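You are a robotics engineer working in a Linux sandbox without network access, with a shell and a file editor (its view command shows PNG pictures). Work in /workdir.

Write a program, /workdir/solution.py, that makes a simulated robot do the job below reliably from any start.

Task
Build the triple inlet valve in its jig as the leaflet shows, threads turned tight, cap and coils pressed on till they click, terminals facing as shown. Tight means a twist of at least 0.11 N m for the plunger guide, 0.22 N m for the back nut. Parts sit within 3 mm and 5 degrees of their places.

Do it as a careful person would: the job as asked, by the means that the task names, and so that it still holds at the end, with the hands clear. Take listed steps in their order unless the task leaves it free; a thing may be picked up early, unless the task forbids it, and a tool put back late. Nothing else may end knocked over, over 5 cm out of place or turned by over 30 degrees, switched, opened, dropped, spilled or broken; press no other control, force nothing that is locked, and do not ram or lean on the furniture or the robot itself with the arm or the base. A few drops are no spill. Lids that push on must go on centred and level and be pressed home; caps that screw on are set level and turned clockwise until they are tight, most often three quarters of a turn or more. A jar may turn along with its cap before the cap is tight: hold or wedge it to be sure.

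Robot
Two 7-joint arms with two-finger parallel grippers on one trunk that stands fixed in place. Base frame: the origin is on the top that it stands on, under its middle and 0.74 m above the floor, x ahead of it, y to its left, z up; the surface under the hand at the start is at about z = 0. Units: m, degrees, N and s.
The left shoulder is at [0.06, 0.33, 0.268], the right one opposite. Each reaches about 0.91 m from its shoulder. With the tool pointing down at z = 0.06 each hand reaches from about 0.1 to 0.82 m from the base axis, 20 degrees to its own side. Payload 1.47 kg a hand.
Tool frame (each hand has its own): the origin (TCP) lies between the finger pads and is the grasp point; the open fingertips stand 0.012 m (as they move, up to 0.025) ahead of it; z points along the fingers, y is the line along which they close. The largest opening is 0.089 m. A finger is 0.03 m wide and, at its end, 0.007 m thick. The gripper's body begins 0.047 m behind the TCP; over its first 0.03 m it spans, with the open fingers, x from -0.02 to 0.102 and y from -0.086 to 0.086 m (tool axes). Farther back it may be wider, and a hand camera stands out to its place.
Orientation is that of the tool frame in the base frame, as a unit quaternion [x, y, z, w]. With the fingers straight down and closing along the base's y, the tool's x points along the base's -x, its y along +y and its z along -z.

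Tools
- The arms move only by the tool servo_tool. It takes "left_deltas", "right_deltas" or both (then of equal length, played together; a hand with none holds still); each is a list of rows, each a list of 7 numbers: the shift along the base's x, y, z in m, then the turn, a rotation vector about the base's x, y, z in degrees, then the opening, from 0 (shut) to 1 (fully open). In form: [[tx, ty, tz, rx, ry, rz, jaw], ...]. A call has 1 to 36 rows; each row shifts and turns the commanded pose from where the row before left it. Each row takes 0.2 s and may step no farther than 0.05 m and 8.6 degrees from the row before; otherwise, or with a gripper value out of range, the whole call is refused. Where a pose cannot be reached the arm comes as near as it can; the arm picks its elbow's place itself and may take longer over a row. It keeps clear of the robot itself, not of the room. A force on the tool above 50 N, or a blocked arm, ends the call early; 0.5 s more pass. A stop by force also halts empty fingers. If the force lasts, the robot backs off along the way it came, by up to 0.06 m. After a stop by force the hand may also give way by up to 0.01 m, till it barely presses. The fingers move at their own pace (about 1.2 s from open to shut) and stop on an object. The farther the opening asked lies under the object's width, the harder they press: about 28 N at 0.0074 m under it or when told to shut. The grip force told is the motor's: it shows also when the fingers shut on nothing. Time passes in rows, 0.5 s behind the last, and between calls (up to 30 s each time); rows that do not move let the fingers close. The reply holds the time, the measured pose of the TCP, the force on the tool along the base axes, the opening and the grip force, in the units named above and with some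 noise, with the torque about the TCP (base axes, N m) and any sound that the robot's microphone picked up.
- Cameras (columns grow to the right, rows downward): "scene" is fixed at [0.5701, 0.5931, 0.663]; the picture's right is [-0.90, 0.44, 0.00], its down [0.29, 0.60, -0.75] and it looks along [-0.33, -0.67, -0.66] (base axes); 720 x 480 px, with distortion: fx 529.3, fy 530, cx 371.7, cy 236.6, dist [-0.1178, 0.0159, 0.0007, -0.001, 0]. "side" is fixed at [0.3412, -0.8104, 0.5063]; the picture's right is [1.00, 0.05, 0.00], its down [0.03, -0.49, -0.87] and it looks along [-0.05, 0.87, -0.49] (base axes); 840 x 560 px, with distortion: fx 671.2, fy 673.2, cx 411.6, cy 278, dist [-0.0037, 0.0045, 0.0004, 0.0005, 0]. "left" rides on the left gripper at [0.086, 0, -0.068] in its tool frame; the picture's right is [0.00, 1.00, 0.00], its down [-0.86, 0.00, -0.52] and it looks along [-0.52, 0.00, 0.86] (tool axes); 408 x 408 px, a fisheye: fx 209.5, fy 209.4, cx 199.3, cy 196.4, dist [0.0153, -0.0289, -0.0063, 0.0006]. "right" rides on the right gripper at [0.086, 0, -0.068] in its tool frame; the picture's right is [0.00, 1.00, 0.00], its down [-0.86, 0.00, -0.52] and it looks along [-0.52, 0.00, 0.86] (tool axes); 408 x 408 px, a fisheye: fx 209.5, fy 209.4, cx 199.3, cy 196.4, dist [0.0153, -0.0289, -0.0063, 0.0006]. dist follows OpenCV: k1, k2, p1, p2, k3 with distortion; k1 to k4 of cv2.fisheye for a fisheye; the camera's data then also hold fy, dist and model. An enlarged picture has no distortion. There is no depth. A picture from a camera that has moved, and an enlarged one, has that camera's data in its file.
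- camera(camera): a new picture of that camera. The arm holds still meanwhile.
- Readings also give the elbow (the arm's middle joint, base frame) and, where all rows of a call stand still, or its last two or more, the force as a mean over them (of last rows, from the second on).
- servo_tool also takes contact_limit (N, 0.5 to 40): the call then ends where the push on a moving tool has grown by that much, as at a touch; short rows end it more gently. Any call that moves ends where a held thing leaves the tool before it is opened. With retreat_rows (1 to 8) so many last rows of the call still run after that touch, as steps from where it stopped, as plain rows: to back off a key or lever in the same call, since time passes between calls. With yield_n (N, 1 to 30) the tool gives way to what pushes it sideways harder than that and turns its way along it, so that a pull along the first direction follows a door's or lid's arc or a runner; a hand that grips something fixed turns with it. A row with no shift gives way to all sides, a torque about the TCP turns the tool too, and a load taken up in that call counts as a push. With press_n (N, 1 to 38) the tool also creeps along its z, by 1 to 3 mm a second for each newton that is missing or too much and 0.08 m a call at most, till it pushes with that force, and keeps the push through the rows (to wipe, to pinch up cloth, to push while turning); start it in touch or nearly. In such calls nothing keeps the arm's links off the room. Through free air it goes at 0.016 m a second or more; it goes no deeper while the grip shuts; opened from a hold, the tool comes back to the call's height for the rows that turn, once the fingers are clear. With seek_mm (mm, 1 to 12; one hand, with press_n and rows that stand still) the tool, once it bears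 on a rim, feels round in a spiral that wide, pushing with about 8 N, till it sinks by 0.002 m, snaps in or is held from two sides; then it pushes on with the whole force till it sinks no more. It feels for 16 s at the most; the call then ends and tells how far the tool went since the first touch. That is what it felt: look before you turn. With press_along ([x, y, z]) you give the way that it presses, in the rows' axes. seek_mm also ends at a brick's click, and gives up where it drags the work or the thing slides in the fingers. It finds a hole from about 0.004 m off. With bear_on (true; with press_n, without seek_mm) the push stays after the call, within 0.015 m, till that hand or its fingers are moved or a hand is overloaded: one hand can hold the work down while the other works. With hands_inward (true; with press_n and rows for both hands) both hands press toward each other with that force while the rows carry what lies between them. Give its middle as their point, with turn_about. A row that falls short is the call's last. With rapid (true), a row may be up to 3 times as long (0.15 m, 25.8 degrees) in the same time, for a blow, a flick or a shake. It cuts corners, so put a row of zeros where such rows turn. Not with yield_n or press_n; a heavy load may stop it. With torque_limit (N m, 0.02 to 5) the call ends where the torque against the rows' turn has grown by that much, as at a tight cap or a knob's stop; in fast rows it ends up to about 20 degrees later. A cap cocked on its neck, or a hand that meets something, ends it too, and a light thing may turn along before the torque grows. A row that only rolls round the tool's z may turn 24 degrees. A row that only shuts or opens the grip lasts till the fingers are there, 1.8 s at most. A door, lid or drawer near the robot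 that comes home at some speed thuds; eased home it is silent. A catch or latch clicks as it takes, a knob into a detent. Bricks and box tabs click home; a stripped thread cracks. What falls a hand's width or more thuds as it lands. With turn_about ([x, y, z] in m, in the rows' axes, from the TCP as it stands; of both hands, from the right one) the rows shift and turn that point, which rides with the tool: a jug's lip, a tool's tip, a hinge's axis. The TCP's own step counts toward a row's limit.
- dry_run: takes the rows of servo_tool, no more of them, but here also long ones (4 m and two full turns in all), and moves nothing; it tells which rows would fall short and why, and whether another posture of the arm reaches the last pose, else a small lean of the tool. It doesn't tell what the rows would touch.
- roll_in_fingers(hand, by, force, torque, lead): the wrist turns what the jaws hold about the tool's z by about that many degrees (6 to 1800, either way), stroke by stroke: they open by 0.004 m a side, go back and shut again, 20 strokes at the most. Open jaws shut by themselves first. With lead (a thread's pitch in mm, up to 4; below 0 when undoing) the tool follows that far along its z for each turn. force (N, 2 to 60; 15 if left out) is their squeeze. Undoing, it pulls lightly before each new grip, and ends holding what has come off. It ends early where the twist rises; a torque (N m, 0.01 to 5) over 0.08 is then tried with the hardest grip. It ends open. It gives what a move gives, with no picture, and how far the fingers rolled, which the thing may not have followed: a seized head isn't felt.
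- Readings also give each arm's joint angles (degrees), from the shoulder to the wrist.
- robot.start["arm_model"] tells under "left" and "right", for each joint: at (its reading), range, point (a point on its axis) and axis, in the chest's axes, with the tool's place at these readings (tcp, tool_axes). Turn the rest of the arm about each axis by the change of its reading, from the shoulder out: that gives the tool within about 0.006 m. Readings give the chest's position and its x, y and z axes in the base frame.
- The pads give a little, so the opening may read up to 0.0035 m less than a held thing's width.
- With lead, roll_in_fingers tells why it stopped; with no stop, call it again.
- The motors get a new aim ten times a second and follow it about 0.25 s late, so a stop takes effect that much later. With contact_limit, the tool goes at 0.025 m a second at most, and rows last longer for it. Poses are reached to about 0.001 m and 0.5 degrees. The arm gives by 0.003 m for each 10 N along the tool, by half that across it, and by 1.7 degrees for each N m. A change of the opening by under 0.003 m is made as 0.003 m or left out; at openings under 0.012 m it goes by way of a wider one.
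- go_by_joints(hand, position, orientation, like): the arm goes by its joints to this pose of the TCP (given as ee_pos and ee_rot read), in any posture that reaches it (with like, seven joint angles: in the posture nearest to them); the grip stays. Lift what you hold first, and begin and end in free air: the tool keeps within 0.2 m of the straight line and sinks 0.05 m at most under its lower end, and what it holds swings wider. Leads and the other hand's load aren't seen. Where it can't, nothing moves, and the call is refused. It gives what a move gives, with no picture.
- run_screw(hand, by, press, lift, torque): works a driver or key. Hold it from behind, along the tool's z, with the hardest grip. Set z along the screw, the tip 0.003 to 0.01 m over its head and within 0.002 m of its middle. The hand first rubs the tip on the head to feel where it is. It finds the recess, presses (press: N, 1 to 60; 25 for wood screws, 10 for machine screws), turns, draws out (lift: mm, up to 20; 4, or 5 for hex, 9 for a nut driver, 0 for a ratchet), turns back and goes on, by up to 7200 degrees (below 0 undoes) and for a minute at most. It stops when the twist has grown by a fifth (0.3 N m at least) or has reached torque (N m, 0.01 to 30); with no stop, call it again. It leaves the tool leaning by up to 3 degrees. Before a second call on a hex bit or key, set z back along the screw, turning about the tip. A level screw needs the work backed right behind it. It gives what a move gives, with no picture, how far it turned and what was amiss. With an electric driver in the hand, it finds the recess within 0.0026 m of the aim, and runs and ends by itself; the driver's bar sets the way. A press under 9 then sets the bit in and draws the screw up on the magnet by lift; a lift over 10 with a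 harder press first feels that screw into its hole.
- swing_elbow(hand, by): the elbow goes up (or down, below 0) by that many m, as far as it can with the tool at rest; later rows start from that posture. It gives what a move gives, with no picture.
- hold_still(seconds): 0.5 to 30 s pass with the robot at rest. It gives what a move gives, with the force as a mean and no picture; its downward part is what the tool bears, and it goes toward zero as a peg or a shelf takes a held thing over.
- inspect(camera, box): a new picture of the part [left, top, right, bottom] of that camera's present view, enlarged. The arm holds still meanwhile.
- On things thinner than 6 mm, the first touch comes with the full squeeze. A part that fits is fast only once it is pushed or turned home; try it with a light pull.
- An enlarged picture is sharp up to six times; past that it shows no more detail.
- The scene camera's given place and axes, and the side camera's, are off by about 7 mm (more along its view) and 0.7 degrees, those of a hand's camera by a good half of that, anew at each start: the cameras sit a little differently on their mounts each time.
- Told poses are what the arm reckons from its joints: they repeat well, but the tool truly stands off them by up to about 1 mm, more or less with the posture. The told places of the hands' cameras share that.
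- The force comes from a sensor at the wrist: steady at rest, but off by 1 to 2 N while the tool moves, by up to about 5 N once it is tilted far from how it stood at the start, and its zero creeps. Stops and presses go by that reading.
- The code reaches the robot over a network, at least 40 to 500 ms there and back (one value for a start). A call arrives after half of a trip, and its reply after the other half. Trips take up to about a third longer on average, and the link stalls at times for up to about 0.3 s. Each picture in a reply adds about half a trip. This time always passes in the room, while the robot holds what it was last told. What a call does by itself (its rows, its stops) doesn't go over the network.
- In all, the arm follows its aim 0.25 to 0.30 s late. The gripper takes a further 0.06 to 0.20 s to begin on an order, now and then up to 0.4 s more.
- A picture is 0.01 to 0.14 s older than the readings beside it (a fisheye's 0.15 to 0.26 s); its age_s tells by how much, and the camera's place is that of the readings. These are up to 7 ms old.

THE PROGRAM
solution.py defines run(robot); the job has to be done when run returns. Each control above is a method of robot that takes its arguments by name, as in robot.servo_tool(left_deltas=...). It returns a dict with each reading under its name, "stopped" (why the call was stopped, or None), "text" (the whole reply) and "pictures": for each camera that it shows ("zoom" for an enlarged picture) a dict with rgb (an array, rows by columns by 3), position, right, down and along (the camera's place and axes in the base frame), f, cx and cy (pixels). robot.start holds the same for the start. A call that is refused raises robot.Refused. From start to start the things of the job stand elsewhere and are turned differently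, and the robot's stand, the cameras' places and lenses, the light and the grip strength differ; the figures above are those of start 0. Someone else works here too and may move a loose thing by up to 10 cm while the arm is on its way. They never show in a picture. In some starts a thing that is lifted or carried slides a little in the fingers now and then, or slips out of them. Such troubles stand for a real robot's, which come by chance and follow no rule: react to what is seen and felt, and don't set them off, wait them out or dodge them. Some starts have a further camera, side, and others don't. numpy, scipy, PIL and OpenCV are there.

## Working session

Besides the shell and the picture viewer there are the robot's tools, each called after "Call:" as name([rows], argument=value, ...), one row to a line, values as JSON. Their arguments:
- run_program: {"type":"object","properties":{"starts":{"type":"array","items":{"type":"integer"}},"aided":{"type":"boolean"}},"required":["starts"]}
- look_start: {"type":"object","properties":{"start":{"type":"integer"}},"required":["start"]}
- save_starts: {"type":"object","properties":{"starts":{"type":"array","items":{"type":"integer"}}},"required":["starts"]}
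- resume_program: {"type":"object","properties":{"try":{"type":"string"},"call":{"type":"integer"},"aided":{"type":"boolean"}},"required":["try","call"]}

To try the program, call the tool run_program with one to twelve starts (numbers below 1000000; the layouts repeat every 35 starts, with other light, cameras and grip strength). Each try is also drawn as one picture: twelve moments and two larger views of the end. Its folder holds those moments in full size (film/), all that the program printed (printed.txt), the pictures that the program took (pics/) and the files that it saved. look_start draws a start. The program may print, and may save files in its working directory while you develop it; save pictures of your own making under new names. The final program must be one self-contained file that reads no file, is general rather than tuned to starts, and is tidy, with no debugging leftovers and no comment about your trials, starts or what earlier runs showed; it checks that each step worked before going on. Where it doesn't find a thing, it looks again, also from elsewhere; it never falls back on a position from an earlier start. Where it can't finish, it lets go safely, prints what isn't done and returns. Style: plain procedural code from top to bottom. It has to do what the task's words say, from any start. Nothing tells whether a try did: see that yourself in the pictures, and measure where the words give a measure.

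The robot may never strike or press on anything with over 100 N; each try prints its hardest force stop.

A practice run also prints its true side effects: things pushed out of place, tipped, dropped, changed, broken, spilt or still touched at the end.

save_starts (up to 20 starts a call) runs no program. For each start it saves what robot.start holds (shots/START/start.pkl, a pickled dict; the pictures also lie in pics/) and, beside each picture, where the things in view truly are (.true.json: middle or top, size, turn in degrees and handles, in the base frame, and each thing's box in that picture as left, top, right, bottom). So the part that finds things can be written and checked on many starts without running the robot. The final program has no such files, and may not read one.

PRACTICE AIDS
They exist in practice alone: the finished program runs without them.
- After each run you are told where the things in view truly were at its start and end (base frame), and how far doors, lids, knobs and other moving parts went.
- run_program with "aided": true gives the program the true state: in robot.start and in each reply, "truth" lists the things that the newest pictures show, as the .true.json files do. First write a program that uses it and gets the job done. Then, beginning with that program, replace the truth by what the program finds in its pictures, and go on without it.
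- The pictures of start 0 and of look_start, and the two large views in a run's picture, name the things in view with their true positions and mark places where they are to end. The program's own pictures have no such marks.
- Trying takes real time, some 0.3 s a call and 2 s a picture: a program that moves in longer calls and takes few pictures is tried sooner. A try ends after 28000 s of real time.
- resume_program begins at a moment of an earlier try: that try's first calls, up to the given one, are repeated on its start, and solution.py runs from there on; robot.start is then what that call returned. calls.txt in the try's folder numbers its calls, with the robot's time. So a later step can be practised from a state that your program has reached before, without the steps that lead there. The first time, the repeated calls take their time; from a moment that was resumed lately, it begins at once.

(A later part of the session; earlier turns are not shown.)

View /workdir/runs/026_start17/film.png

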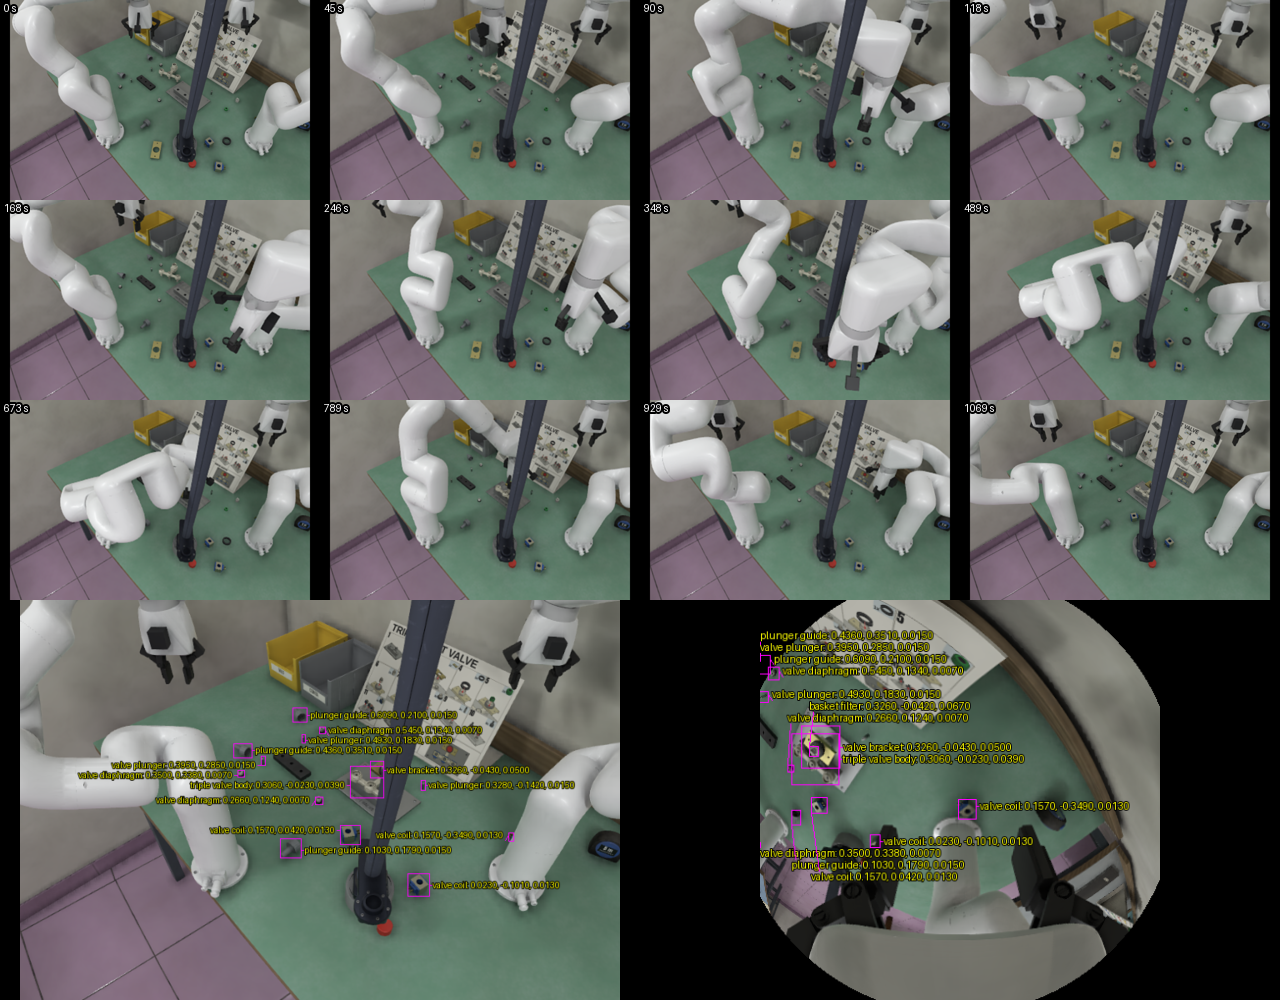

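```bash
cd /workdir; ls; wc -l src/*; cat src/a_head.py src/b_shapes.py
```

```text
dev
pics
runs
shots
solution.py
src
start0
   52 src/a_head.py
  139 src/b_shapes.py
  194 src/c_vision.py
  192 src/d_search.py
  138 src/e_map.py
  178 src/f_arm.py
   80 src/g_survey.py
  119 src/h_grip.py
  189 src/i_handle.py
  156 src/j_mount.py
   81 src/z_run.py
 1518 total
"""Builds the triple inlet valve in its jig, with the two hand cameras as the only eyes.

Lengths are in mm and angles in degrees; a pose is a 4 x 4 matrix in the base frame.
"""
import itertools

import cv2
import numpy as np
from scipy import ndimage
from scipy.optimize import least_squares
from scipy.spatial.transform import Rotation


# ---------------------------------------------------------------- poses

def pose(at=(0, 0, 0), rotation=np.eye(3)):
    T = np.eye(4)
    T[:3, :3], T[:3, 3] = rotation, at
    return T


def turn(x=0.0, y=0.0, z=0.0):
    return Rotation.from_rotvec([x, y, z], degrees=True).as_matrix()


def turn_of(rotation):
    return Rotation.from_matrix(rotation[:3, :3]).as_rotvec(degrees=True)


def apply(T, points):
    return np.asarray(points, float) @ T[:3, :3].T + T[:3, 3]


def shifted(T, by):
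    return pose(T[:3, 3] + by, T[:3, :3])


def yaw_of(T):
    return np.degrees(np.arctan2(T[1, 0], T[0, 0]))


def wrap(angle):
    return (angle + 180) % 360 - 180


def unit(v):
    return v / (np.linalg.norm(v, axis=-1, keepdims=True) + 1e-9)


inverse, norm = np.linalg.inv, np.linalg.norm
UP = np.array([0.0, 0.0, 1.0])


# ---------------------------------------------------------------- shapes of the things

AIR, DARK, GREY, LIGHT, RED, GREEN, BLUE, BRASS, METAL, PAPER = range(10)


def lathe(colour, outline, x=0.0, y=0.0):
    """A turned solid: its closed outline as (height, radius), running up the outside."""
    return dict(colour=colour, outline=np.array(outline, float), axis=np.array([x, y, 0.0]))


def rod(colour, z0, z1, r, x=0.0, y=0.0):
    return lathe(colour, [(z0, 0), (z0, r), (z1, r), (z1, 0)], x, y)


def block(colour, xs, ys, zs):
    return dict(colour=colour, low=np.array([xs[0], ys[0], zs[0]], float),
                high=np.array([xs[1], ys[1], zs[1]], float))


CUPS = (-50.0, 0.0, 50.0)
INLET = 55.0
CUP_OUTLINE = [(0, 0), (0, 5), (1, 6), (22, 6), (22, 14.2), (23, 15.1), (34, 15.1), (34, 11.6), (41.9, 11.5),
               (41.8, 9.5), (36.2, 9.5), (36.2, 0)]
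NECK_OUTLINE = [(44, 9.4), (44, 12.8), (52.9, 12.5), (61.5, 12.6), (61.7, 9.45)]
SHAPES = {
    'jig': [block(GREY, (-39.7, 84.6), (-99.6, 99.6), (0, 5.7)), block(GREY, (-14.1, 14.1), (-68, 68), (6, 30)),
            rod(GREY, 6, 30, 12, INLET), rod(AIR, 6, 29.2, 4.4, INLET), rod(AIR, 29.2, 30, 5.2, INLET)]
           + [rod(AIR, 7, 30, 6.3, 0, y) for y in CUPS],
    'stand': [block(DARK, (-18, 18), (-60, 60), (0, 12))] + [rod(AIR, 2, 12, 4.5, 0, y) for y in (-40, 0, 40)],
    'body': [lathe(LIGHT, CUP_OUTLINE, 0, y) for y in CUPS] + [rod(DARK, 35.7, 36.5, 2.85, 0, y) for y in CUPS]
            + [block(LIGHT, (-6.9, 6.9), (-50, 50), (23.3, 33)), block(LIGHT, (0, INLET), (-7.9, 7.9), (23.3, 33)),
               block(LIGHT, (INLET - 14.9, INLET + 14.9), (-14.9, 14.9), (22.5, 44)), rod(LIGHT, 0, 22.5, 4, INLET),
               lathe(LIGHT, NECK_OUTLINE, INLET)],
    'bracket': [block(BRASS, (-17.95, 17.95), (-39.95, 39.95), (7, 9)), block(BRASS, (-18, -16.1), (-40, 40), (0, 7)),
                block(BRASS, (16.1, 18), (-40, 40), (0, 7)), rod(AIR, 7, 9, 13.6),
                rod(AIR, 7, 9, 2.5, 0, -31), rod(AIR, 7, 9, 2.5, 0, 31)],
    'nut': [lathe(DARK, [(0, 14.7), (0, 18.7), (9.3, 18.7), (9.3, 13.5), (1.2, 13.5)])],
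    'limiter': [lathe(GREEN, [(0, 0), (0, 8), (1.2, 9.1), (10, 9.1), (11, 8), (11, 0)]),
                rod(DARK, 10.5, 11.1, 4.5), rod(DARK, 0, 0.5, 4.5)],
    'filter': [lathe(LIGHT, [(0, 0), (0, 7.4), (2, 9), (14, 9), (14, 0)]),
               block(LIGHT, (-6.4, 6.4), (-1.5, 1.5), (14, 23))],
    'cap': [lathe(RED, [(0, 13), (0, 15.5), (17, 15.5), (18, 14.6), (18, 0), (16, 0), (16, 13)])],
    'diaphragm': [lathe(DARK, [(0, 0), (0, 8.2), (1.2, 9.05), (4.3, 9.05), (5.2, 8), (5.2, 0)]),
                  lathe(LIGHT, [(5.2, 0), (5.2, 6.5), (13, 6.5), (12.8, 4.3), (6.8, 4.3), (6.8, 0)])],
    'plunger': [lathe(METAL, [(0, 0), (0, 3), (1, 4), (21, 4), (22, 2.9), (22, 0)]), rod(DARK, 1, 3.1, 4),
                rod(METAL, 22, 29.6, 2.5)],
    'guide': [lathe(GREY, [(0, 13.1), (0, 15.3), (16.3, 15.4), (18, 14.5), (18, 6.45), (45.8, 6.5), (47, 5.2),
                           (47, 0), (44, 0), (44, 4.5), (16, 4.5), (16, 6.8), (9, 6.8), (9, 12.5), (0.8, 12.4)])],
    'coil': [block(BLUE, (-14.9, 14.8), (-14, 14), (2, 24.8)), block(METAL, (-12, 12), (-15.5, 15.5), (0, 26.5)),
             block(BLUE, (-19.9, -14.9), (-8.8, 8.8), (10.3, 23.4)), rod(AIR, 0, 26.5, 7.1)]
            + [block(BRASS, (-28, -19.9), (y - 0.4, y + 0.4), (13.4, 19.8)) for y in (-4, 4)],
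    'column': [rod(LIGHT, 0, 11, 64), rod(LIGHT, 0, 320, 48), block(LIGHT, (-110, 0), (-16, 16), (0, 70))],
    'mast': [rod(GREY, 0, 48, 51), block(DARK, (-35, 35), (-36, 36), (0, 88)),
             block(DARK, (-130, 73), (-28, 28), (88, 107))]
            + [block(DARK, (-45 - 20 * k, 15 - 20 * k), (-19, 19), (107 + 77 * k, 184 + 77 * k)) for k in range(5)],
    'finger': [block(DARK, (-15.5, 15.5), (0.4, 7), (-41, 0)), block(DARK, (-9, 9), (7, 13.5), (-55, -8)),
               block(DARK, (-15.5, 15.5), (3, 24), (-60, -38)), block(DARK, (-14, 14), (12, 50), (-80, -52))],
}


def edges_of_lathe(solid, step):
    """Rows of (point, normal of one face, normal of the other, is it a crease)."""
    outline, rows = solid['outline'], []
    sides = np.roll(outline, -1, 0) - outline
    faces = unit(np.c_[-sides[:, 1], sides[:, 0] * (-1 if solid['colour'] == AIR else 1)])

    def swept(zr, angles):
        return np.c_[zr[1] * np.cos(angles), zr[1] * np.sin(angles), np.full(len(angles), zr[0])]

    for k, corner in enumerate(outline):
        if corner[1] > 0:
            a = np.linspace(0, 2 * np.pi, max(20, int(6.3 * corner[1] / step)), endpoint=False)
            rows.append(np.c_[swept(corner, a) + solid['axis'], swept(faces[k - 1], a), swept(faces[k], a),
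                              np.ones(len(a))])
        if corner[1] > 0 and faces[k, 1] > 0.9 and sides[k, 0] > 1.5:
            a, count = np.radians(np.arange(0, 360, 6.0)), int(sides[k, 0] / step) + 1
            for t in (np.arange(count) + 0.5) / count:
                rows.append(np.c_[swept(corner + t * sides[k], a) + solid['axis'], swept(faces[k], a - np.pi / 60),
                                  swept(faces[k], a + np.pi / 60), np.zeros(len(a))])
    return np.vstack(rows)


def edges_of_block(solid, step):
    ends, rows = (solid['low'], solid['high']), []
    for along, b, c in ((0, 1, 2), (1, 2, 0), (2, 0, 1)):
        count = int((ends[1][along] - ends[0][along]) / step) + 1
        for i, j in ((0, 0), (0, 1), (1, 0), (1, 1)):
            row = np.zeros((count, 10))
            row[:, along] = np.interp(np.arange(count) + 0.5, [0, count], [ends[0][along], ends[1][along]])
            row[:, b], row[:, c], row[:, 3 + b], row[:, 6 + c], row[:, 9] = ends[i][b], ends[j][c], 2 * i - 1, 2 * j - 1, 1
            rows.append(row)
    return np.vstack(rows)


def make_model(solids):
    """Edge points for fitting, a voxel grid of colours for casting rays, and surface points for clearances."""
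    def edges(step):
        return np.vstack([(edges_of_lathe if 'outline' in s else edges_of_block)(s, step) for s in solids])

    rough = edges(3.0)[:, :3]
    low, high = rough.min(0), rough.max(0)
    cell = max(0.3, norm(high - low) / 250)
    rows = edges(max(0.8, norm(high - low) / 80))
    x, y, z = np.ix_(*[np.arange(a - 1.5 * cell, b + 2 * cell, cell) for a, b in zip(low, high)])
    grid = np.zeros((x.size, y.size, z.size), np.uint8)
    for s in solids:
        if 'outline' in s:
            section, zoom = np.zeros((800, 800), bool), 790 / s['outline'].max()
            cv2.fillPoly(section.view(np.uint8), [np.int32(s['outline'][:, ::-1] * zoom)], 1)
            r = np.hypot(x - s['axis'][0], y - s['axis'][1])
            inside = (z >= 0) & section[np.int32(np.clip(z * zoom, 0, 799)), np.int32(np.minimum(r * zoom, 799))]
        else:
            inside = ((x >= s['low'][0]) & (x <= s['high'][0]) & (y >= s['low'][1]) & (y <= s['high'][1])
                      & (z >= s['low'][2]) & (z <= s['high'][2]))
        grid[inside] = s['colour']
    middle, stride = (low + high) / 2, max(1, int(0.9 / cell))
    filled = grid[::stride, ::stride, ::stride] > 0
    skin = np.argwhere(filled & ~ndimage.binary_erosion(filled)) * stride * cell + low - 1.5 * cell
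    return dict(points=rows[:, :3], n1=rows[:, 3:6], n2=rows[:, 6:9], crease=rows[:, 9] > 0, grid=grid, cell=cell,
                corner=low - 2 * cell, middle=middle, radius=norm(rows[:, :3] - middle, axis=1).max(),
                rough=rough[::max(1, len(rough) // 600)], skin=skin)


MODELS = {kind: make_model(solids) for kind, solids in SHAPES.items()}


def colour_at(model, points):
    index = np.clip((points - model['corner']) / model['cell'], 0, np.array(model['grid'].shape) - 1).astype(int)
    return model['grid'][index[..., 0], index[..., 1], index[..., 2]]


def cast(model, starts, directions):
    """The colour that each ray meets first; all in the model's own frame."""
    middle = ((model['middle'] - starts) * directions).sum(-1)
    t = np.maximum(middle - model['radius'], 0)[:, None] + np.arange(0, 2 * model['radius'], 2.5 * model['cell'])
    met = colour_at(model, starts[..., None, :] + t[..., None] * directions[:, None])
    return met[np.arange(len(met)), (met > 0).argmax(1)]
```

```bash
cd /workdir; cat src/c_vision.py src/d_search.py
```

```text
# ---------------------------------------------------------------- finding a shape in pictures

MAT_HUE = np.array([-0.25, -0.16])


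def project(pic, points):
    q = apply(inverse(pic['eye']), points)
    return q[..., :2] / np.maximum(q[..., 2:], 1.0) * pic['f'] + pic['centre']


def rays(pic, pixels):
    q = (np.asarray(pixels, float) - pic['centre']) / pic['f']
    return unit(np.concatenate([q, np.ones(q.shape[:-1] + (1,))], -1) @ pic['eye'][:3, :3].T)


def on_level(pic, pixels, height):
    d, eye = rays(pic, pixels), pic['eye'][:3, 3]
    return eye + d * (height - eye[2]) / np.minimum(d[..., 2:], -1e-3)


def in_frame(pic, pixels, margin=2):
    return ((pixels >= margin) & (pixels <= np.array(pic['rgb'].shape[1::-1]) - 1 - margin)).all(-1)


def mm_per_pixel(pic, point):
    return max(apply(inverse(pic['eye']), point)[2], 1.0) / pic['f']


def colour_maps(rgb):
    """How well each pixel suits each colour, judged against the mat; the map of AIR is the mat itself."""
    smooth = cv2.GaussianBlur(rgb.astype(np.float32), (0, 0), 0.8) + 4
    hue = np.log(smooth[..., [0, 2]] / smooth[..., 1:2])
    mat_hue, mat_level = MAT_HUE, 105.0
    for reach in (0.12, 0.08):
        near = norm(hue - mat_hue, axis=-1) < reach
        if near.mean() > 0.05:
            mat_hue, mat_level = np.median(hue[near], 0), np.median(smooth[..., 1][near])
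    a, b = np.moveaxis(hue - mat_hue, -1, 0)
    level = smooth[..., 1] / mat_level

    def over(value, start, full):
        return np.clip((value - start) / (full - start), 0, 1)

    mat = over(np.hypot(a, b), 0.15, 0.08) * over(level, 0.25, 0.4)
    plain = (1 - mat) * over(np.hypot(a - 0.25, b - 0.12), 0.35, 0.22)
    maps = {AIR: mat, DARK: (1 - 0.4 * mat) * over(level, 0.85, 0.55) * over(np.hypot(a - 0.2, b - 0.1), 0.5, 0.3),
            GREY: plain * over(level, 0.3, 0.5), LIGHT: plain * over(level, 0.45, 0.8),
            RED: over(a, 0.6, 0.9), GREEN: over(a + b, -0.25, -0.5) * over(a, -0.1, -0.25),
            BLUE: over(b, 0.35, 0.6) * over(a, 0.3, 0.1), BRASS: over(a - b, 0.25, 0.45) * over(a, 0.9, 0.6) * over(b, 0.05, -0.1),
            METAL: over(norm(np.log(smooth / (cv2.medianBlur(rgb, 41) + 4.0)), axis=-1), 0.08, 0.3),
            PAPER: plain * over(level, 1.0, 1.2)}
    return np.array([maps[c] for c in range(len(maps))], np.float32)


def edge_maps(rgb):
    """How clear an edge each pixel shows, for each of eight directions of its normal."""
    smooth = cv2.GaussianBlur(np.log(rgb.astype(np.float32) + 25), (0, 0), 0.7)
    gx, gy = cv2.Sobel(smooth, cv2.CV_32F, 1, 0) / 8, cv2.Sobel(smooth, cv2.CV_32F, 0, 1) / 8
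    xx, yy, xy = (gx * gx).sum(-1), (gy * gy).sum(-1), (gx * gy).sum(-1)
    strength, angle = np.tanh(np.sqrt(xx + yy) / 0.08), 0.5 * np.arctan2(2 * xy, xx - yy)
    return np.array([strength * np.cos(angle - k * np.pi / 8) ** 8 for k in range(8)], np.float32)


def reduced(pic, factor):
    """A smaller copy of the picture with its edge and colour maps."""
    size = max(16, int(pic['rgb'].shape[1] * min(factor, 1)))
    factor = size / pic['rgb'].shape[1]
    rgb = cv2.resize(pic['rgb'], None, fx=factor, fy=factor, interpolation=cv2.INTER_AREA)
    maps = np.uint8(255 * np.concatenate([edge_maps(rgb), colour_maps(rgb)]))
    return dict(eye=pic['eye'], f=pic['f'] * factor, centre=(pic['centre'] + 0.5) * factor - 0.5, rgb=rgb,
                maps=np.pad(maps, ((0, 0), (1, 1), (1, 1))))


def unblocked(points, eye, blockers):
    free = np.ones(len(points), bool)
    for model, T in blockers:
        back = inverse(T)
        starts, goal = apply(back, points), apply(back, eye)
        way = unit(goal - starts)
        near = norm(np.cross(model['middle'] - starts, way), axis=1) < model['radius']
        free[near] &= cast(model, starts[near] + way[near], way[near]) == AIR
    return free


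def seen_edges(model, T, pic, blockers=(), most=2000):
    """The model's edge points that the picture can show: in the model's frame, as pixels, and their normals."""
    eye = apply(inverse(T), pic['eye'][:3, 3])
    way = unit(eye - model['points'])
    front1, front2 = (way * model['n1']).sum(1) > 0, (way * model['n2']).sum(1) > 0
    k = np.flatnonzero((front1 != front2) | (model['crease'] & front1))
    k = k[np.linspace(0, len(k) - 1, min(len(k), most)).astype(int)]
    outward = unit(model['n1'][k] * front1[k, None] + model['n2'][k] * front2[k, None])
    outside = model['points'][k] + (outward + 1.5 * way[k]) * model['cell']
    k = k[cast(model, outside, way[k]) == AIR]
    k = k[unblocked(apply(T, model['points'][k]), pic['eye'][:3, 3], blockers)]
    pixels = project(pic, apply(T, model['points'][k]))
    along = unit(project(pic, apply(T, model['points'][k] + 0.1 * unit(np.cross(model['n1'][k], model['n2'][k])))) - pixels)
    return model['points'][k], pixels, along[:, ::-1] * [-1, 1]


def seen_colours(model, T, pic, blockers=()):
    """Pixels on and just around the model, and the colour that each should show."""
    box = project(pic, apply(T, model['rough']))
    low, high = box.min(0), box.max(0)
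    step = np.sqrt((high - low).prod() / 300)
    pixels = np.stack(np.meshgrid(*[np.arange(a - 1.5 * step, b + 2 * step, step) for a, b in zip(low, high)]), -1)
    way = rays(pic, pixels.reshape(-1, 2))
    eye = pic['eye'][:3, 3]
    colours = cast(model, apply(inverse(T), eye), way @ T[:3, :3]).reshape(pixels.shape[:2])
    keep = ndimage.binary_dilation(colours > 0, iterations=2).ravel()
    depth = np.where(colours.ravel() > 0, norm(apply(T, model['middle']) - eye), (eye[2] + 3) / np.maximum(-way[:, 2], 0.1))
    keep &= unblocked(eye + way * depth[:, None], eye, blockers)
    return pixels.reshape(-1, 2)[keep], colours.ravel()[keep]


def colour_weights(colours):
    """Small patches of a colour count for more than their area."""
    weights = np.bincount(colours, minlength=1)[colours] ** -0.5
    return weights / (weights.sum() + 1e-9)


def slide(model, T, small, reach, blockers=()):
    """Slides the posed model over a reduced picture; gives the best score and the pose that has it."""
    _, pixels, normals = seen_edges(model, T, small, blockers, 300)
    patches, colours = seen_colours(model, T, small, blockers)
    channels = np.r_[np.round(np.arctan2(normals[:, 1], normals[:, 0]) * 8 / np.pi).astype(int) % 8, 8 + colours]
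    weights = np.r_[np.full(len(pixels), 0.5 / max(len(pixels), 1)), 0.5 * colour_weights(colours)].astype(np.float32)
    middle = apply(T, model['middle'])
    span = int(np.ceil(reach / mm_per_pixel(small, middle)))
    shifts = np.arange(-span, span + 1, 2 if span > 6 else 1)
    u, v = np.round(np.r_[pixels, patches].T).astype(int)[..., None] + shifts + 1
    maps = small['maps']
    scores = np.tensordot(weights, maps[channels[:, None, None], np.clip(v, 0, maps.shape[1] - 1)[:, :, None],
                                        np.clip(u, 0, maps.shape[2] - 1)[:, None, :]], 1)
    dv, du = np.unravel_index(scores.argmax(), scores.shape)
    return scores.max() / 255, shifted(T, on_level(small, project(small, middle) + shifts[[du, dv]], middle[2]) - middle)


def edges_across(pic, pixels, normals, reach):
    """Along each normal: the offsets, in pixels, of the edges within reach and how clear they are."""
    smooth = cv2.GaussianBlur(pic['rgb'].astype(np.float32), (0, 0), 0.9)
    offsets = np.arange(-np.ceil(reach) - 2, np.ceil(reach) + 3)
    line = pixels[:, None] + offsets[:, None] * normals[:, None]
    profile = sum(cv2.remap(smooth, np.float32(line + side * normals[:, None, ::-1] * [-1, 1]), None,
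                            cv2.INTER_LINEAR, borderMode=cv2.BORDER_REPLICATE) for side in (-1.5, 0, 1.5)) / 3
    slope = norm(profile[:, 2:] - profile[:, :-2], axis=-1) / 2
    before, here, after = slope[:, :-2], slope[:, 1:-1], slope[:, 2:]
    peak = (here > before) & (here >= after)
    exact = offsets[2:-2] + peak * 0.5 * (before - after) / np.minimum(before - 2 * here + after, -1e-6)
    contrast = np.maximum(here - 0.6, 0) / (profile[:, 2:-2].mean(-1) + 25)
    return exact, peak * np.tanh(contrast / 0.05)


def fit(model, T, pics, slack, blockers=None, axes=np.eye(3), start=1.5):
    """Draws the model's edges onto the pictures' edges. slack is how far the pose may be off along and
    about the axes (0 holds it fast). Gives the pose, the share of edges found, and the matched points."""
    slack = np.array(slack, float)
    free, moved = slack > 0, np.zeros(6)
    for blur in (start, start / 2.5, 0.0):
        middle, views = apply(T, model['middle']), []
        for k, pic in enumerate(pics):
            points, pixels, normals = seen_edges(model, T, pic, blockers[k] if blockers else ())
            inside = in_frame(pic, pixels, 4)
            if inside.sum() >= 10:
                scale = mm_per_pixel(pic, middle)
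                sigma = max(blur / scale, 0.2 / scale, 0.8)
                points, pixels, normals = points[inside], pixels[inside], normals[inside]
                views.append((pic, points, pixels, normals, sigma, *edges_across(pic, pixels, normals, 3 * sigma + 1)))
        if not views:
            return T, 0.0, []
        for _ in range(6):
            H, g, found, matches = np.zeros((6, 6)), np.zeros(6), [], []
            middle = apply(T, model['middle'])
            for pic, points, pixels, normals, sigma, offsets, clear in views:
                here = apply(T, points)
                now = project(pic, here)
                gaps = offsets - ((now - pixels) * normals).sum(1)[:, None]
                votes = clear * np.exp(-0.5 * (gaps / sigma) ** 2)
                total = votes.sum(1)
                gap, weight = (votes * gaps).sum(1) / (total + 1e-9), total / (total + 0.3)
                pull = np.stack([((project(pic, here + 0.01 * e) - now) * normals).sum(1) * 100 for e in axes.T], 1)
                J = np.c_[pull, np.radians(np.cross((here - middle) @ axes, pull))]
                H += J.T @ (J * weight[:, None]) / sigma ** 2
                g += J.T @ (gap * weight) / sigma ** 2
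                found.append(np.minimum(total, 1))
                matches.append((points, now + gap[:, None] * normals, normals, weight))
            prior, step = 10 / slack[free] ** 2, np.zeros(6)
            step[free] = np.linalg.solve(H[np.ix_(free, free)] + np.diag(prior), g[free] - prior * moved[free])
            moved += step
            spin = turn(*axes @ step[3:])
            T = pose(middle + axes @ step[:3] - spin @ middle, spin) @ T
    return T, np.concatenate(found).mean(), matches



# ---------------------------------------------------------------- searching the bench

MAP_CORNER, MAP_SIZE, CELL = np.array([-300.0, -900.0]), (1200, 1800), 2
GROUND = np.stack(np.meshgrid(*[a + np.arange(0, n, CELL) for a, n in zip(MAP_CORNER, MAP_SIZE)], [0], indexing='ij'), -1)[:, :, 0]
SIDE, BACK, LEANING = (1, 0, 0), (0, 0, -1), (0.96, 0, -0.28)
# count: how many the job has; patch: the colour that gives it away, its radius and its height; spin: the yaw after
# which it looks the same (0 if round); rests and odd: its own directions that point up as it lies, or after a fall.
LOOKS = {
    'jig': dict(count=1, patch=(GREY, 60, 6), spin=360, rests=[UP], odd=[]),
    'body': dict(count=1, patch=(LIGHT, 40, 33), spin=360, rests=[UP], odd=[]),
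    'stand': dict(count=1, patch=(DARK, 30, 12), spin=180, rests=[UP], odd=[]),
    'bracket': dict(count=1, patch=(BRASS, 28, 9), spin=180, rests=[UP], odd=[BACK, SIDE]),
    'coil': dict(count=3, patch=(BLUE, 16, 16), spin=360, rests=[UP], odd=[BACK, (-1, 0, 0), (0, 1, 0), (0, -1, 0)]),
    'cap': dict(count=1, patch=(RED, 15, 15), spin=0, rests=[UP], odd=[BACK, SIDE]),
    'limiter': dict(count=1, patch=(GREEN, 9, 10), spin=0, rests=[UP], odd=[SIDE]),
    'nut': dict(count=1, patch=(DARK, 20, 7), spin=0, rests=[UP], odd=[SIDE]),
    'guide': dict(count=3, patch=(GREY, 15, 15), spin=0, rests=[UP, SIDE, LEANING], odd=[]),
    'filter': dict(count=1, patch=(LIGHT, 9, 12), spin=180, rests=[UP], odd=[SIDE, (0, 1, 0), (0.7, 0.7, 0), (0.7, -0.7, 0)]),
    'diaphragm': dict(count=3, patch=(METAL, 10, 6), spin=0, rests=[UP], odd=[BACK, SIDE, LEANING]),
    'plunger': dict(count=3, patch=(METAL, 5, 6), spin=0, rests=[UP, SIDE], odd=[]),
}
SMALL_PARTS = [kind for kind in LOOKS if kind not in ('jig', 'body', 'stand')]
LIKELY, SURE = 0.56, 0.66
THINGS = []  # all that is known to be on the bench: kind, pose, score and whether it is loose


def middle_of(thing):
    return apply(thing['pose'], MODELS[thing['kind']]['middle'])


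def all_of(kind, loose=None):
    return [t for t in THINGS if t['kind'] == kind and loose in (None, t['loose'])]


def forget(thing):
    THINGS[:] = [t for t in THINGS if t is not thing]


def map_cells(points):
    cells = np.clip(points[..., :2] - MAP_CORNER, 0, np.array(MAP_SIZE) - 1).astype(int)
    return cells[..., 0], cells[..., 1]


def heights_of(things):
    heights = np.zeros(MAP_SIZE, np.float32)
    for thing in things:
        skin = apply(thing['pose'], MODELS[thing['kind']]['skin'])
        np.maximum.at(heights, map_cells(skin), np.float32(skin[:, 2]))
    return heights


def disc(radius):
    return cv2.getStructuringElement(cv2.MORPH_ELLIPSE, (2 * radius + 1, 2 * radius + 1))


def floor_at(point):
    """The height of what a loose thing stands on there: the mat or the jig's plate."""
    for jig in all_of('jig'):
        plate, local = SHAPES['jig'][0], apply(inverse(jig['pose']), point)
        if (local[:2] > plate['low'][:2]).all() and (local[:2] < plate['high'][:2]).all():
            return plate['high'][2]
    return 0.0


def resting(kind, rotation, over):
    """The pose of a thing so turned, with its middle over a point and its lowest point on the floor there."""
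    lowest = (MODELS[kind]['rough'] @ rotation[2]).min()
    return pose(np.r_[over[:2] - (rotation @ MODELS[kind]['middle'])[:2], floor_at(over) * (kind != 'jig') - lowest], rotation)


def rest_turns(kind, up):
    step = np.clip(np.round(300 / MODELS[kind]['radius']), 5, 15)
    tipped = Rotation.align_vectors([UP], [up])[0].as_matrix()
    return [turn(z=yaw) @ tipped for yaw in np.arange(0, (LOOKS[kind]['spin'] or 1) if abs(up[2]) == 1 else 360, step)]


def small_for(kind, pic, point):
    """The picture at the scale that suits a search for this kind of thing."""
    level = round(2 * np.log2(min(1.0, mm_per_pixel(pic, point) * 26 / MODELS[kind]['radius'])))
    if pic.get('level') != level:
        pic.update(level=level, small=reduced(pic, 2 ** (level / 2)))
    return dict(pic['small'], eye=pic['eye'])


def finger_blockers(pic):
    return [(MODELS['finger'], pic['tool'] @ pose((0, side * pic['width'] / 2, tip_ahead(pic['width'])), turn(z=90 - 90 * side)))
            for side in (1, -1)]


def blockers_in(pic, but=None):
    """What may hide a thing in this picture: the hand's own fingers and the other things."""
    return finger_blockers(pic) + [(MODELS[t['kind']], t['pose']) for t in THINGS if t['score'] > LIKELY + 0.04 and t is not but]


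def locate(kind, pic, guesses, reach, but=None, slack=(3, 3, 0, 0, 0, 8), axes=np.eye(3)):
    """Looks for a thing within reach of any of the guessed poses; gives a score from 0 to 1 and its pose."""
    model, best, hidden = MODELS[kind], (0.0, guesses[0]), blockers_in(pic, but)
    small = small_for(kind, pic, apply(guesses[0], model['middle']))
    if not LOOKS[kind]['spin'] and abs(guesses[0][2, 2]) > 0.9:
        slack = (*slack[:5], 0)
    tries = [slide(model, T, small, reach, hidden if len(guesses) < 3 else ()) for T in guesses]
    for rough, T in sorted(tries, key=lambda s: -s[0])[:2]:
        if rough > 0.25:
            T, share, _ = fit(model, T, [pic], slack, [hidden], axes, start=max(1.0, model['radius'] / 15))
            best = max(best, (0.75 * slide(model, T, small, 0, hidden)[0] + 0.25 * share, T), key=lambda s: s[0])
    return best


def search(kind, pics, near, reach, odd=False, but=None):
    """The best of all the ways in which a thing of this kind may lie near a point: found in the first picture
    and borne out by the others. A mostly hidden finding counts for less."""
    found, points = [], MODELS[kind]['rough'][::8]
    for ups, doubt in ((LOOKS[kind]['rests'], 0.0), (LOOKS[kind]['odd'] if odd else [], 0.02)):
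        for up in ups:
            finds = [locate(kind, pics[0], [resting(kind, R, near) for R in rest_turns(kind, up)], reach, but)]
            finds += [locate(kind, pic, [finds[0][1]], 4, but) for pic in pics[1:] if finds[0][0] > 0.45]
            T = pose(np.mean([T[:3, 3] for _, T in finds], 0), finds[0][1][:3, :3])
            seen = np.mean([unblocked(apply(T, points), pic['eye'][:3, 3], blockers_in(pic, but)).mean() for pic in pics])
            found.append((np.mean([score for score, _ in finds]) * min(1, 0.55 + 0.75 * seen) - doubt, T))
    return max(found, key=lambda s: s[0])


def from_above(pic, colour, level, explained=np.zeros((0, 3))):
    """A picture's map of one colour laid onto the ground's grid as if it lay at this level, and what it covers."""
    if 'colours' not in pic:
        pic['colours'] = np.uint8(255 * colour_maps(pic['rgb']))
    pixels, covers = project(pic, explained), np.full_like(pic['colours'][colour], 255)
    covers[tuple(pixels[in_frame(pic, pixels)].astype(int).T[::-1])] = 0
    covers = cv2.erode(covers, disc(5))
    lens = np.array([[pic['f'], 0, pic['centre'][0]], [0, pic['f'], pic['centre'][1]], [0, 0, 1]])
    grid = np.array([[0, CELL, MAP_CORNER[0]], [CELL, 0, MAP_CORNER[1]], [0, 0, level], [0, 0, 1]])
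    laid = cv2.warpPerspective(np.dstack([pic['colours'][colour] & covers, covers]), lens @ inverse(pic['eye'])[:3] @ grid,
                               GROUND.shape[1::-1], flags=cv2.INTER_LINEAR | cv2.WARP_INVERSE_MAP)
    return np.moveaxis(laid, -1, 0) / np.float32(255)


def leads(kind, pics):
    """Unexplained places where the pictures agree on a patch of this kind's colour and size, the likeliest first."""
    colour, radius, level = LOOKS[kind]['patch']
    explained = np.vstack([apply(t['pose'], MODELS['jig']['points'] if (kind, t['kind']) == ('plunger', 'jig')
                                 else MODELS[t['kind']]['skin'][::3]) for t in THINGS if t['score'] > LIKELY + 0.04])
    total, views = sum(from_above(pic, colour, level, explained) for pic in pics)

    def around(spread):
        return cv2.GaussianBlur(total, (0, 0), spread / CELL) / (cv2.GaussianBlur(views, (0, 0), spread / CELL) + 0.5)

    contrast = (around(0.6 * radius) - around(2 * radius + 8)) * MAP['bench']
    peaks = (contrast == ndimage.maximum_filter(contrast, radius + 5)) & (contrast > 0.03)
    return GROUND[peaks][np.argsort(-contrast[peaks])] + level * UP


def views_of(kind, at, pics):
    """The pictures that show a place best: whole, unhidden and from some 25 degrees off the vertical."""
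    ring = at + MODELS[kind]['radius'] * 0.7 * np.array([(0, 0, 0), (1, 0, 0), (-1, 0, 0), (0, 1, 0), (0, -1, 0)])
    rated = [(in_frame(pic, project(pic, 1.7 * ring - 0.7 * at)).mean() + unblocked(ring + 3 * UP, pic['eye'][:3, 3], blockers_in(pic)).mean()
              - abs(unit(pic['eye'][:3, 3] - at)[2] - 0.9), pic) for pic in pics if in_frame(pic, project(pic, at), 8)]
    rated.sort(key=lambda r: -r[0])
    return [pic for rating, pic in rated[:3] if rating > max(1.3, rated[0][0] - 0.3)]


def add_finding(kind, score, T):
    """Keeps the better one where two findings claim the same place."""
    new = dict(kind=kind, score=score, pose=T, loose=kind not in ('jig', 'stand'))
    rivals = [t for t in THINGS if (t['loose'] and new['loose'] or t['kind'] == kind)
              and norm((middle_of(t) - middle_of(new))[:2]) < 0.8 * min(MODELS[k]['radius'] for k in (kind, t['kind']))]
    refuted = any(k == kind and norm(at - middle_of(new)) < 12 for k, at in MAP['empty'])
    if score > (SURE if refuted else LIKELY) and all(t['score'] < score and t['loose'] == new['loose'] for t in rivals):
        for rival in rivals:
            forget(rival)
        THINGS.append(new)


def find_things(pics, kinds, odd=False):
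    """Adds what the pictures show of these kinds, up to the number that the job has."""
    for kind in kinds:
        count, radius = LOOKS[kind]['count'], MODELS[kind]['radius']
        usable = [pic for pic in pics if pic['wide'] == (radius > 50)]
        for at in leads(kind, usable)[:(7 + 7 * count) * (1 + odd)]:
            if sum(t['score'] > SURE for t in all_of(kind)) >= count:
                break
            views = views_of(kind, at, usable)
            if views and all(norm((middle_of(t) - at)[:2]) > 0.8 * radius for t in all_of(kind)):
                score, T = search(kind, views, at, min(0.8 * radius, 30), odd)
                middle = apply(T, MODELS[kind]['middle'])
                if 0.48 < score < SURE:
                    views = sorted(views_of(kind, middle, usable) or views, key=lambda pic, first=views[0]: pic is first)
                    score, T = max((score, T), search(kind, views, middle, 0.4 * radius, odd), key=lambda s: s[0])
                add_finding(kind, score, T)
        for extra in sorted(all_of(kind), key=lambda t: -t['score'])[count:]:
            forget(extra)
```

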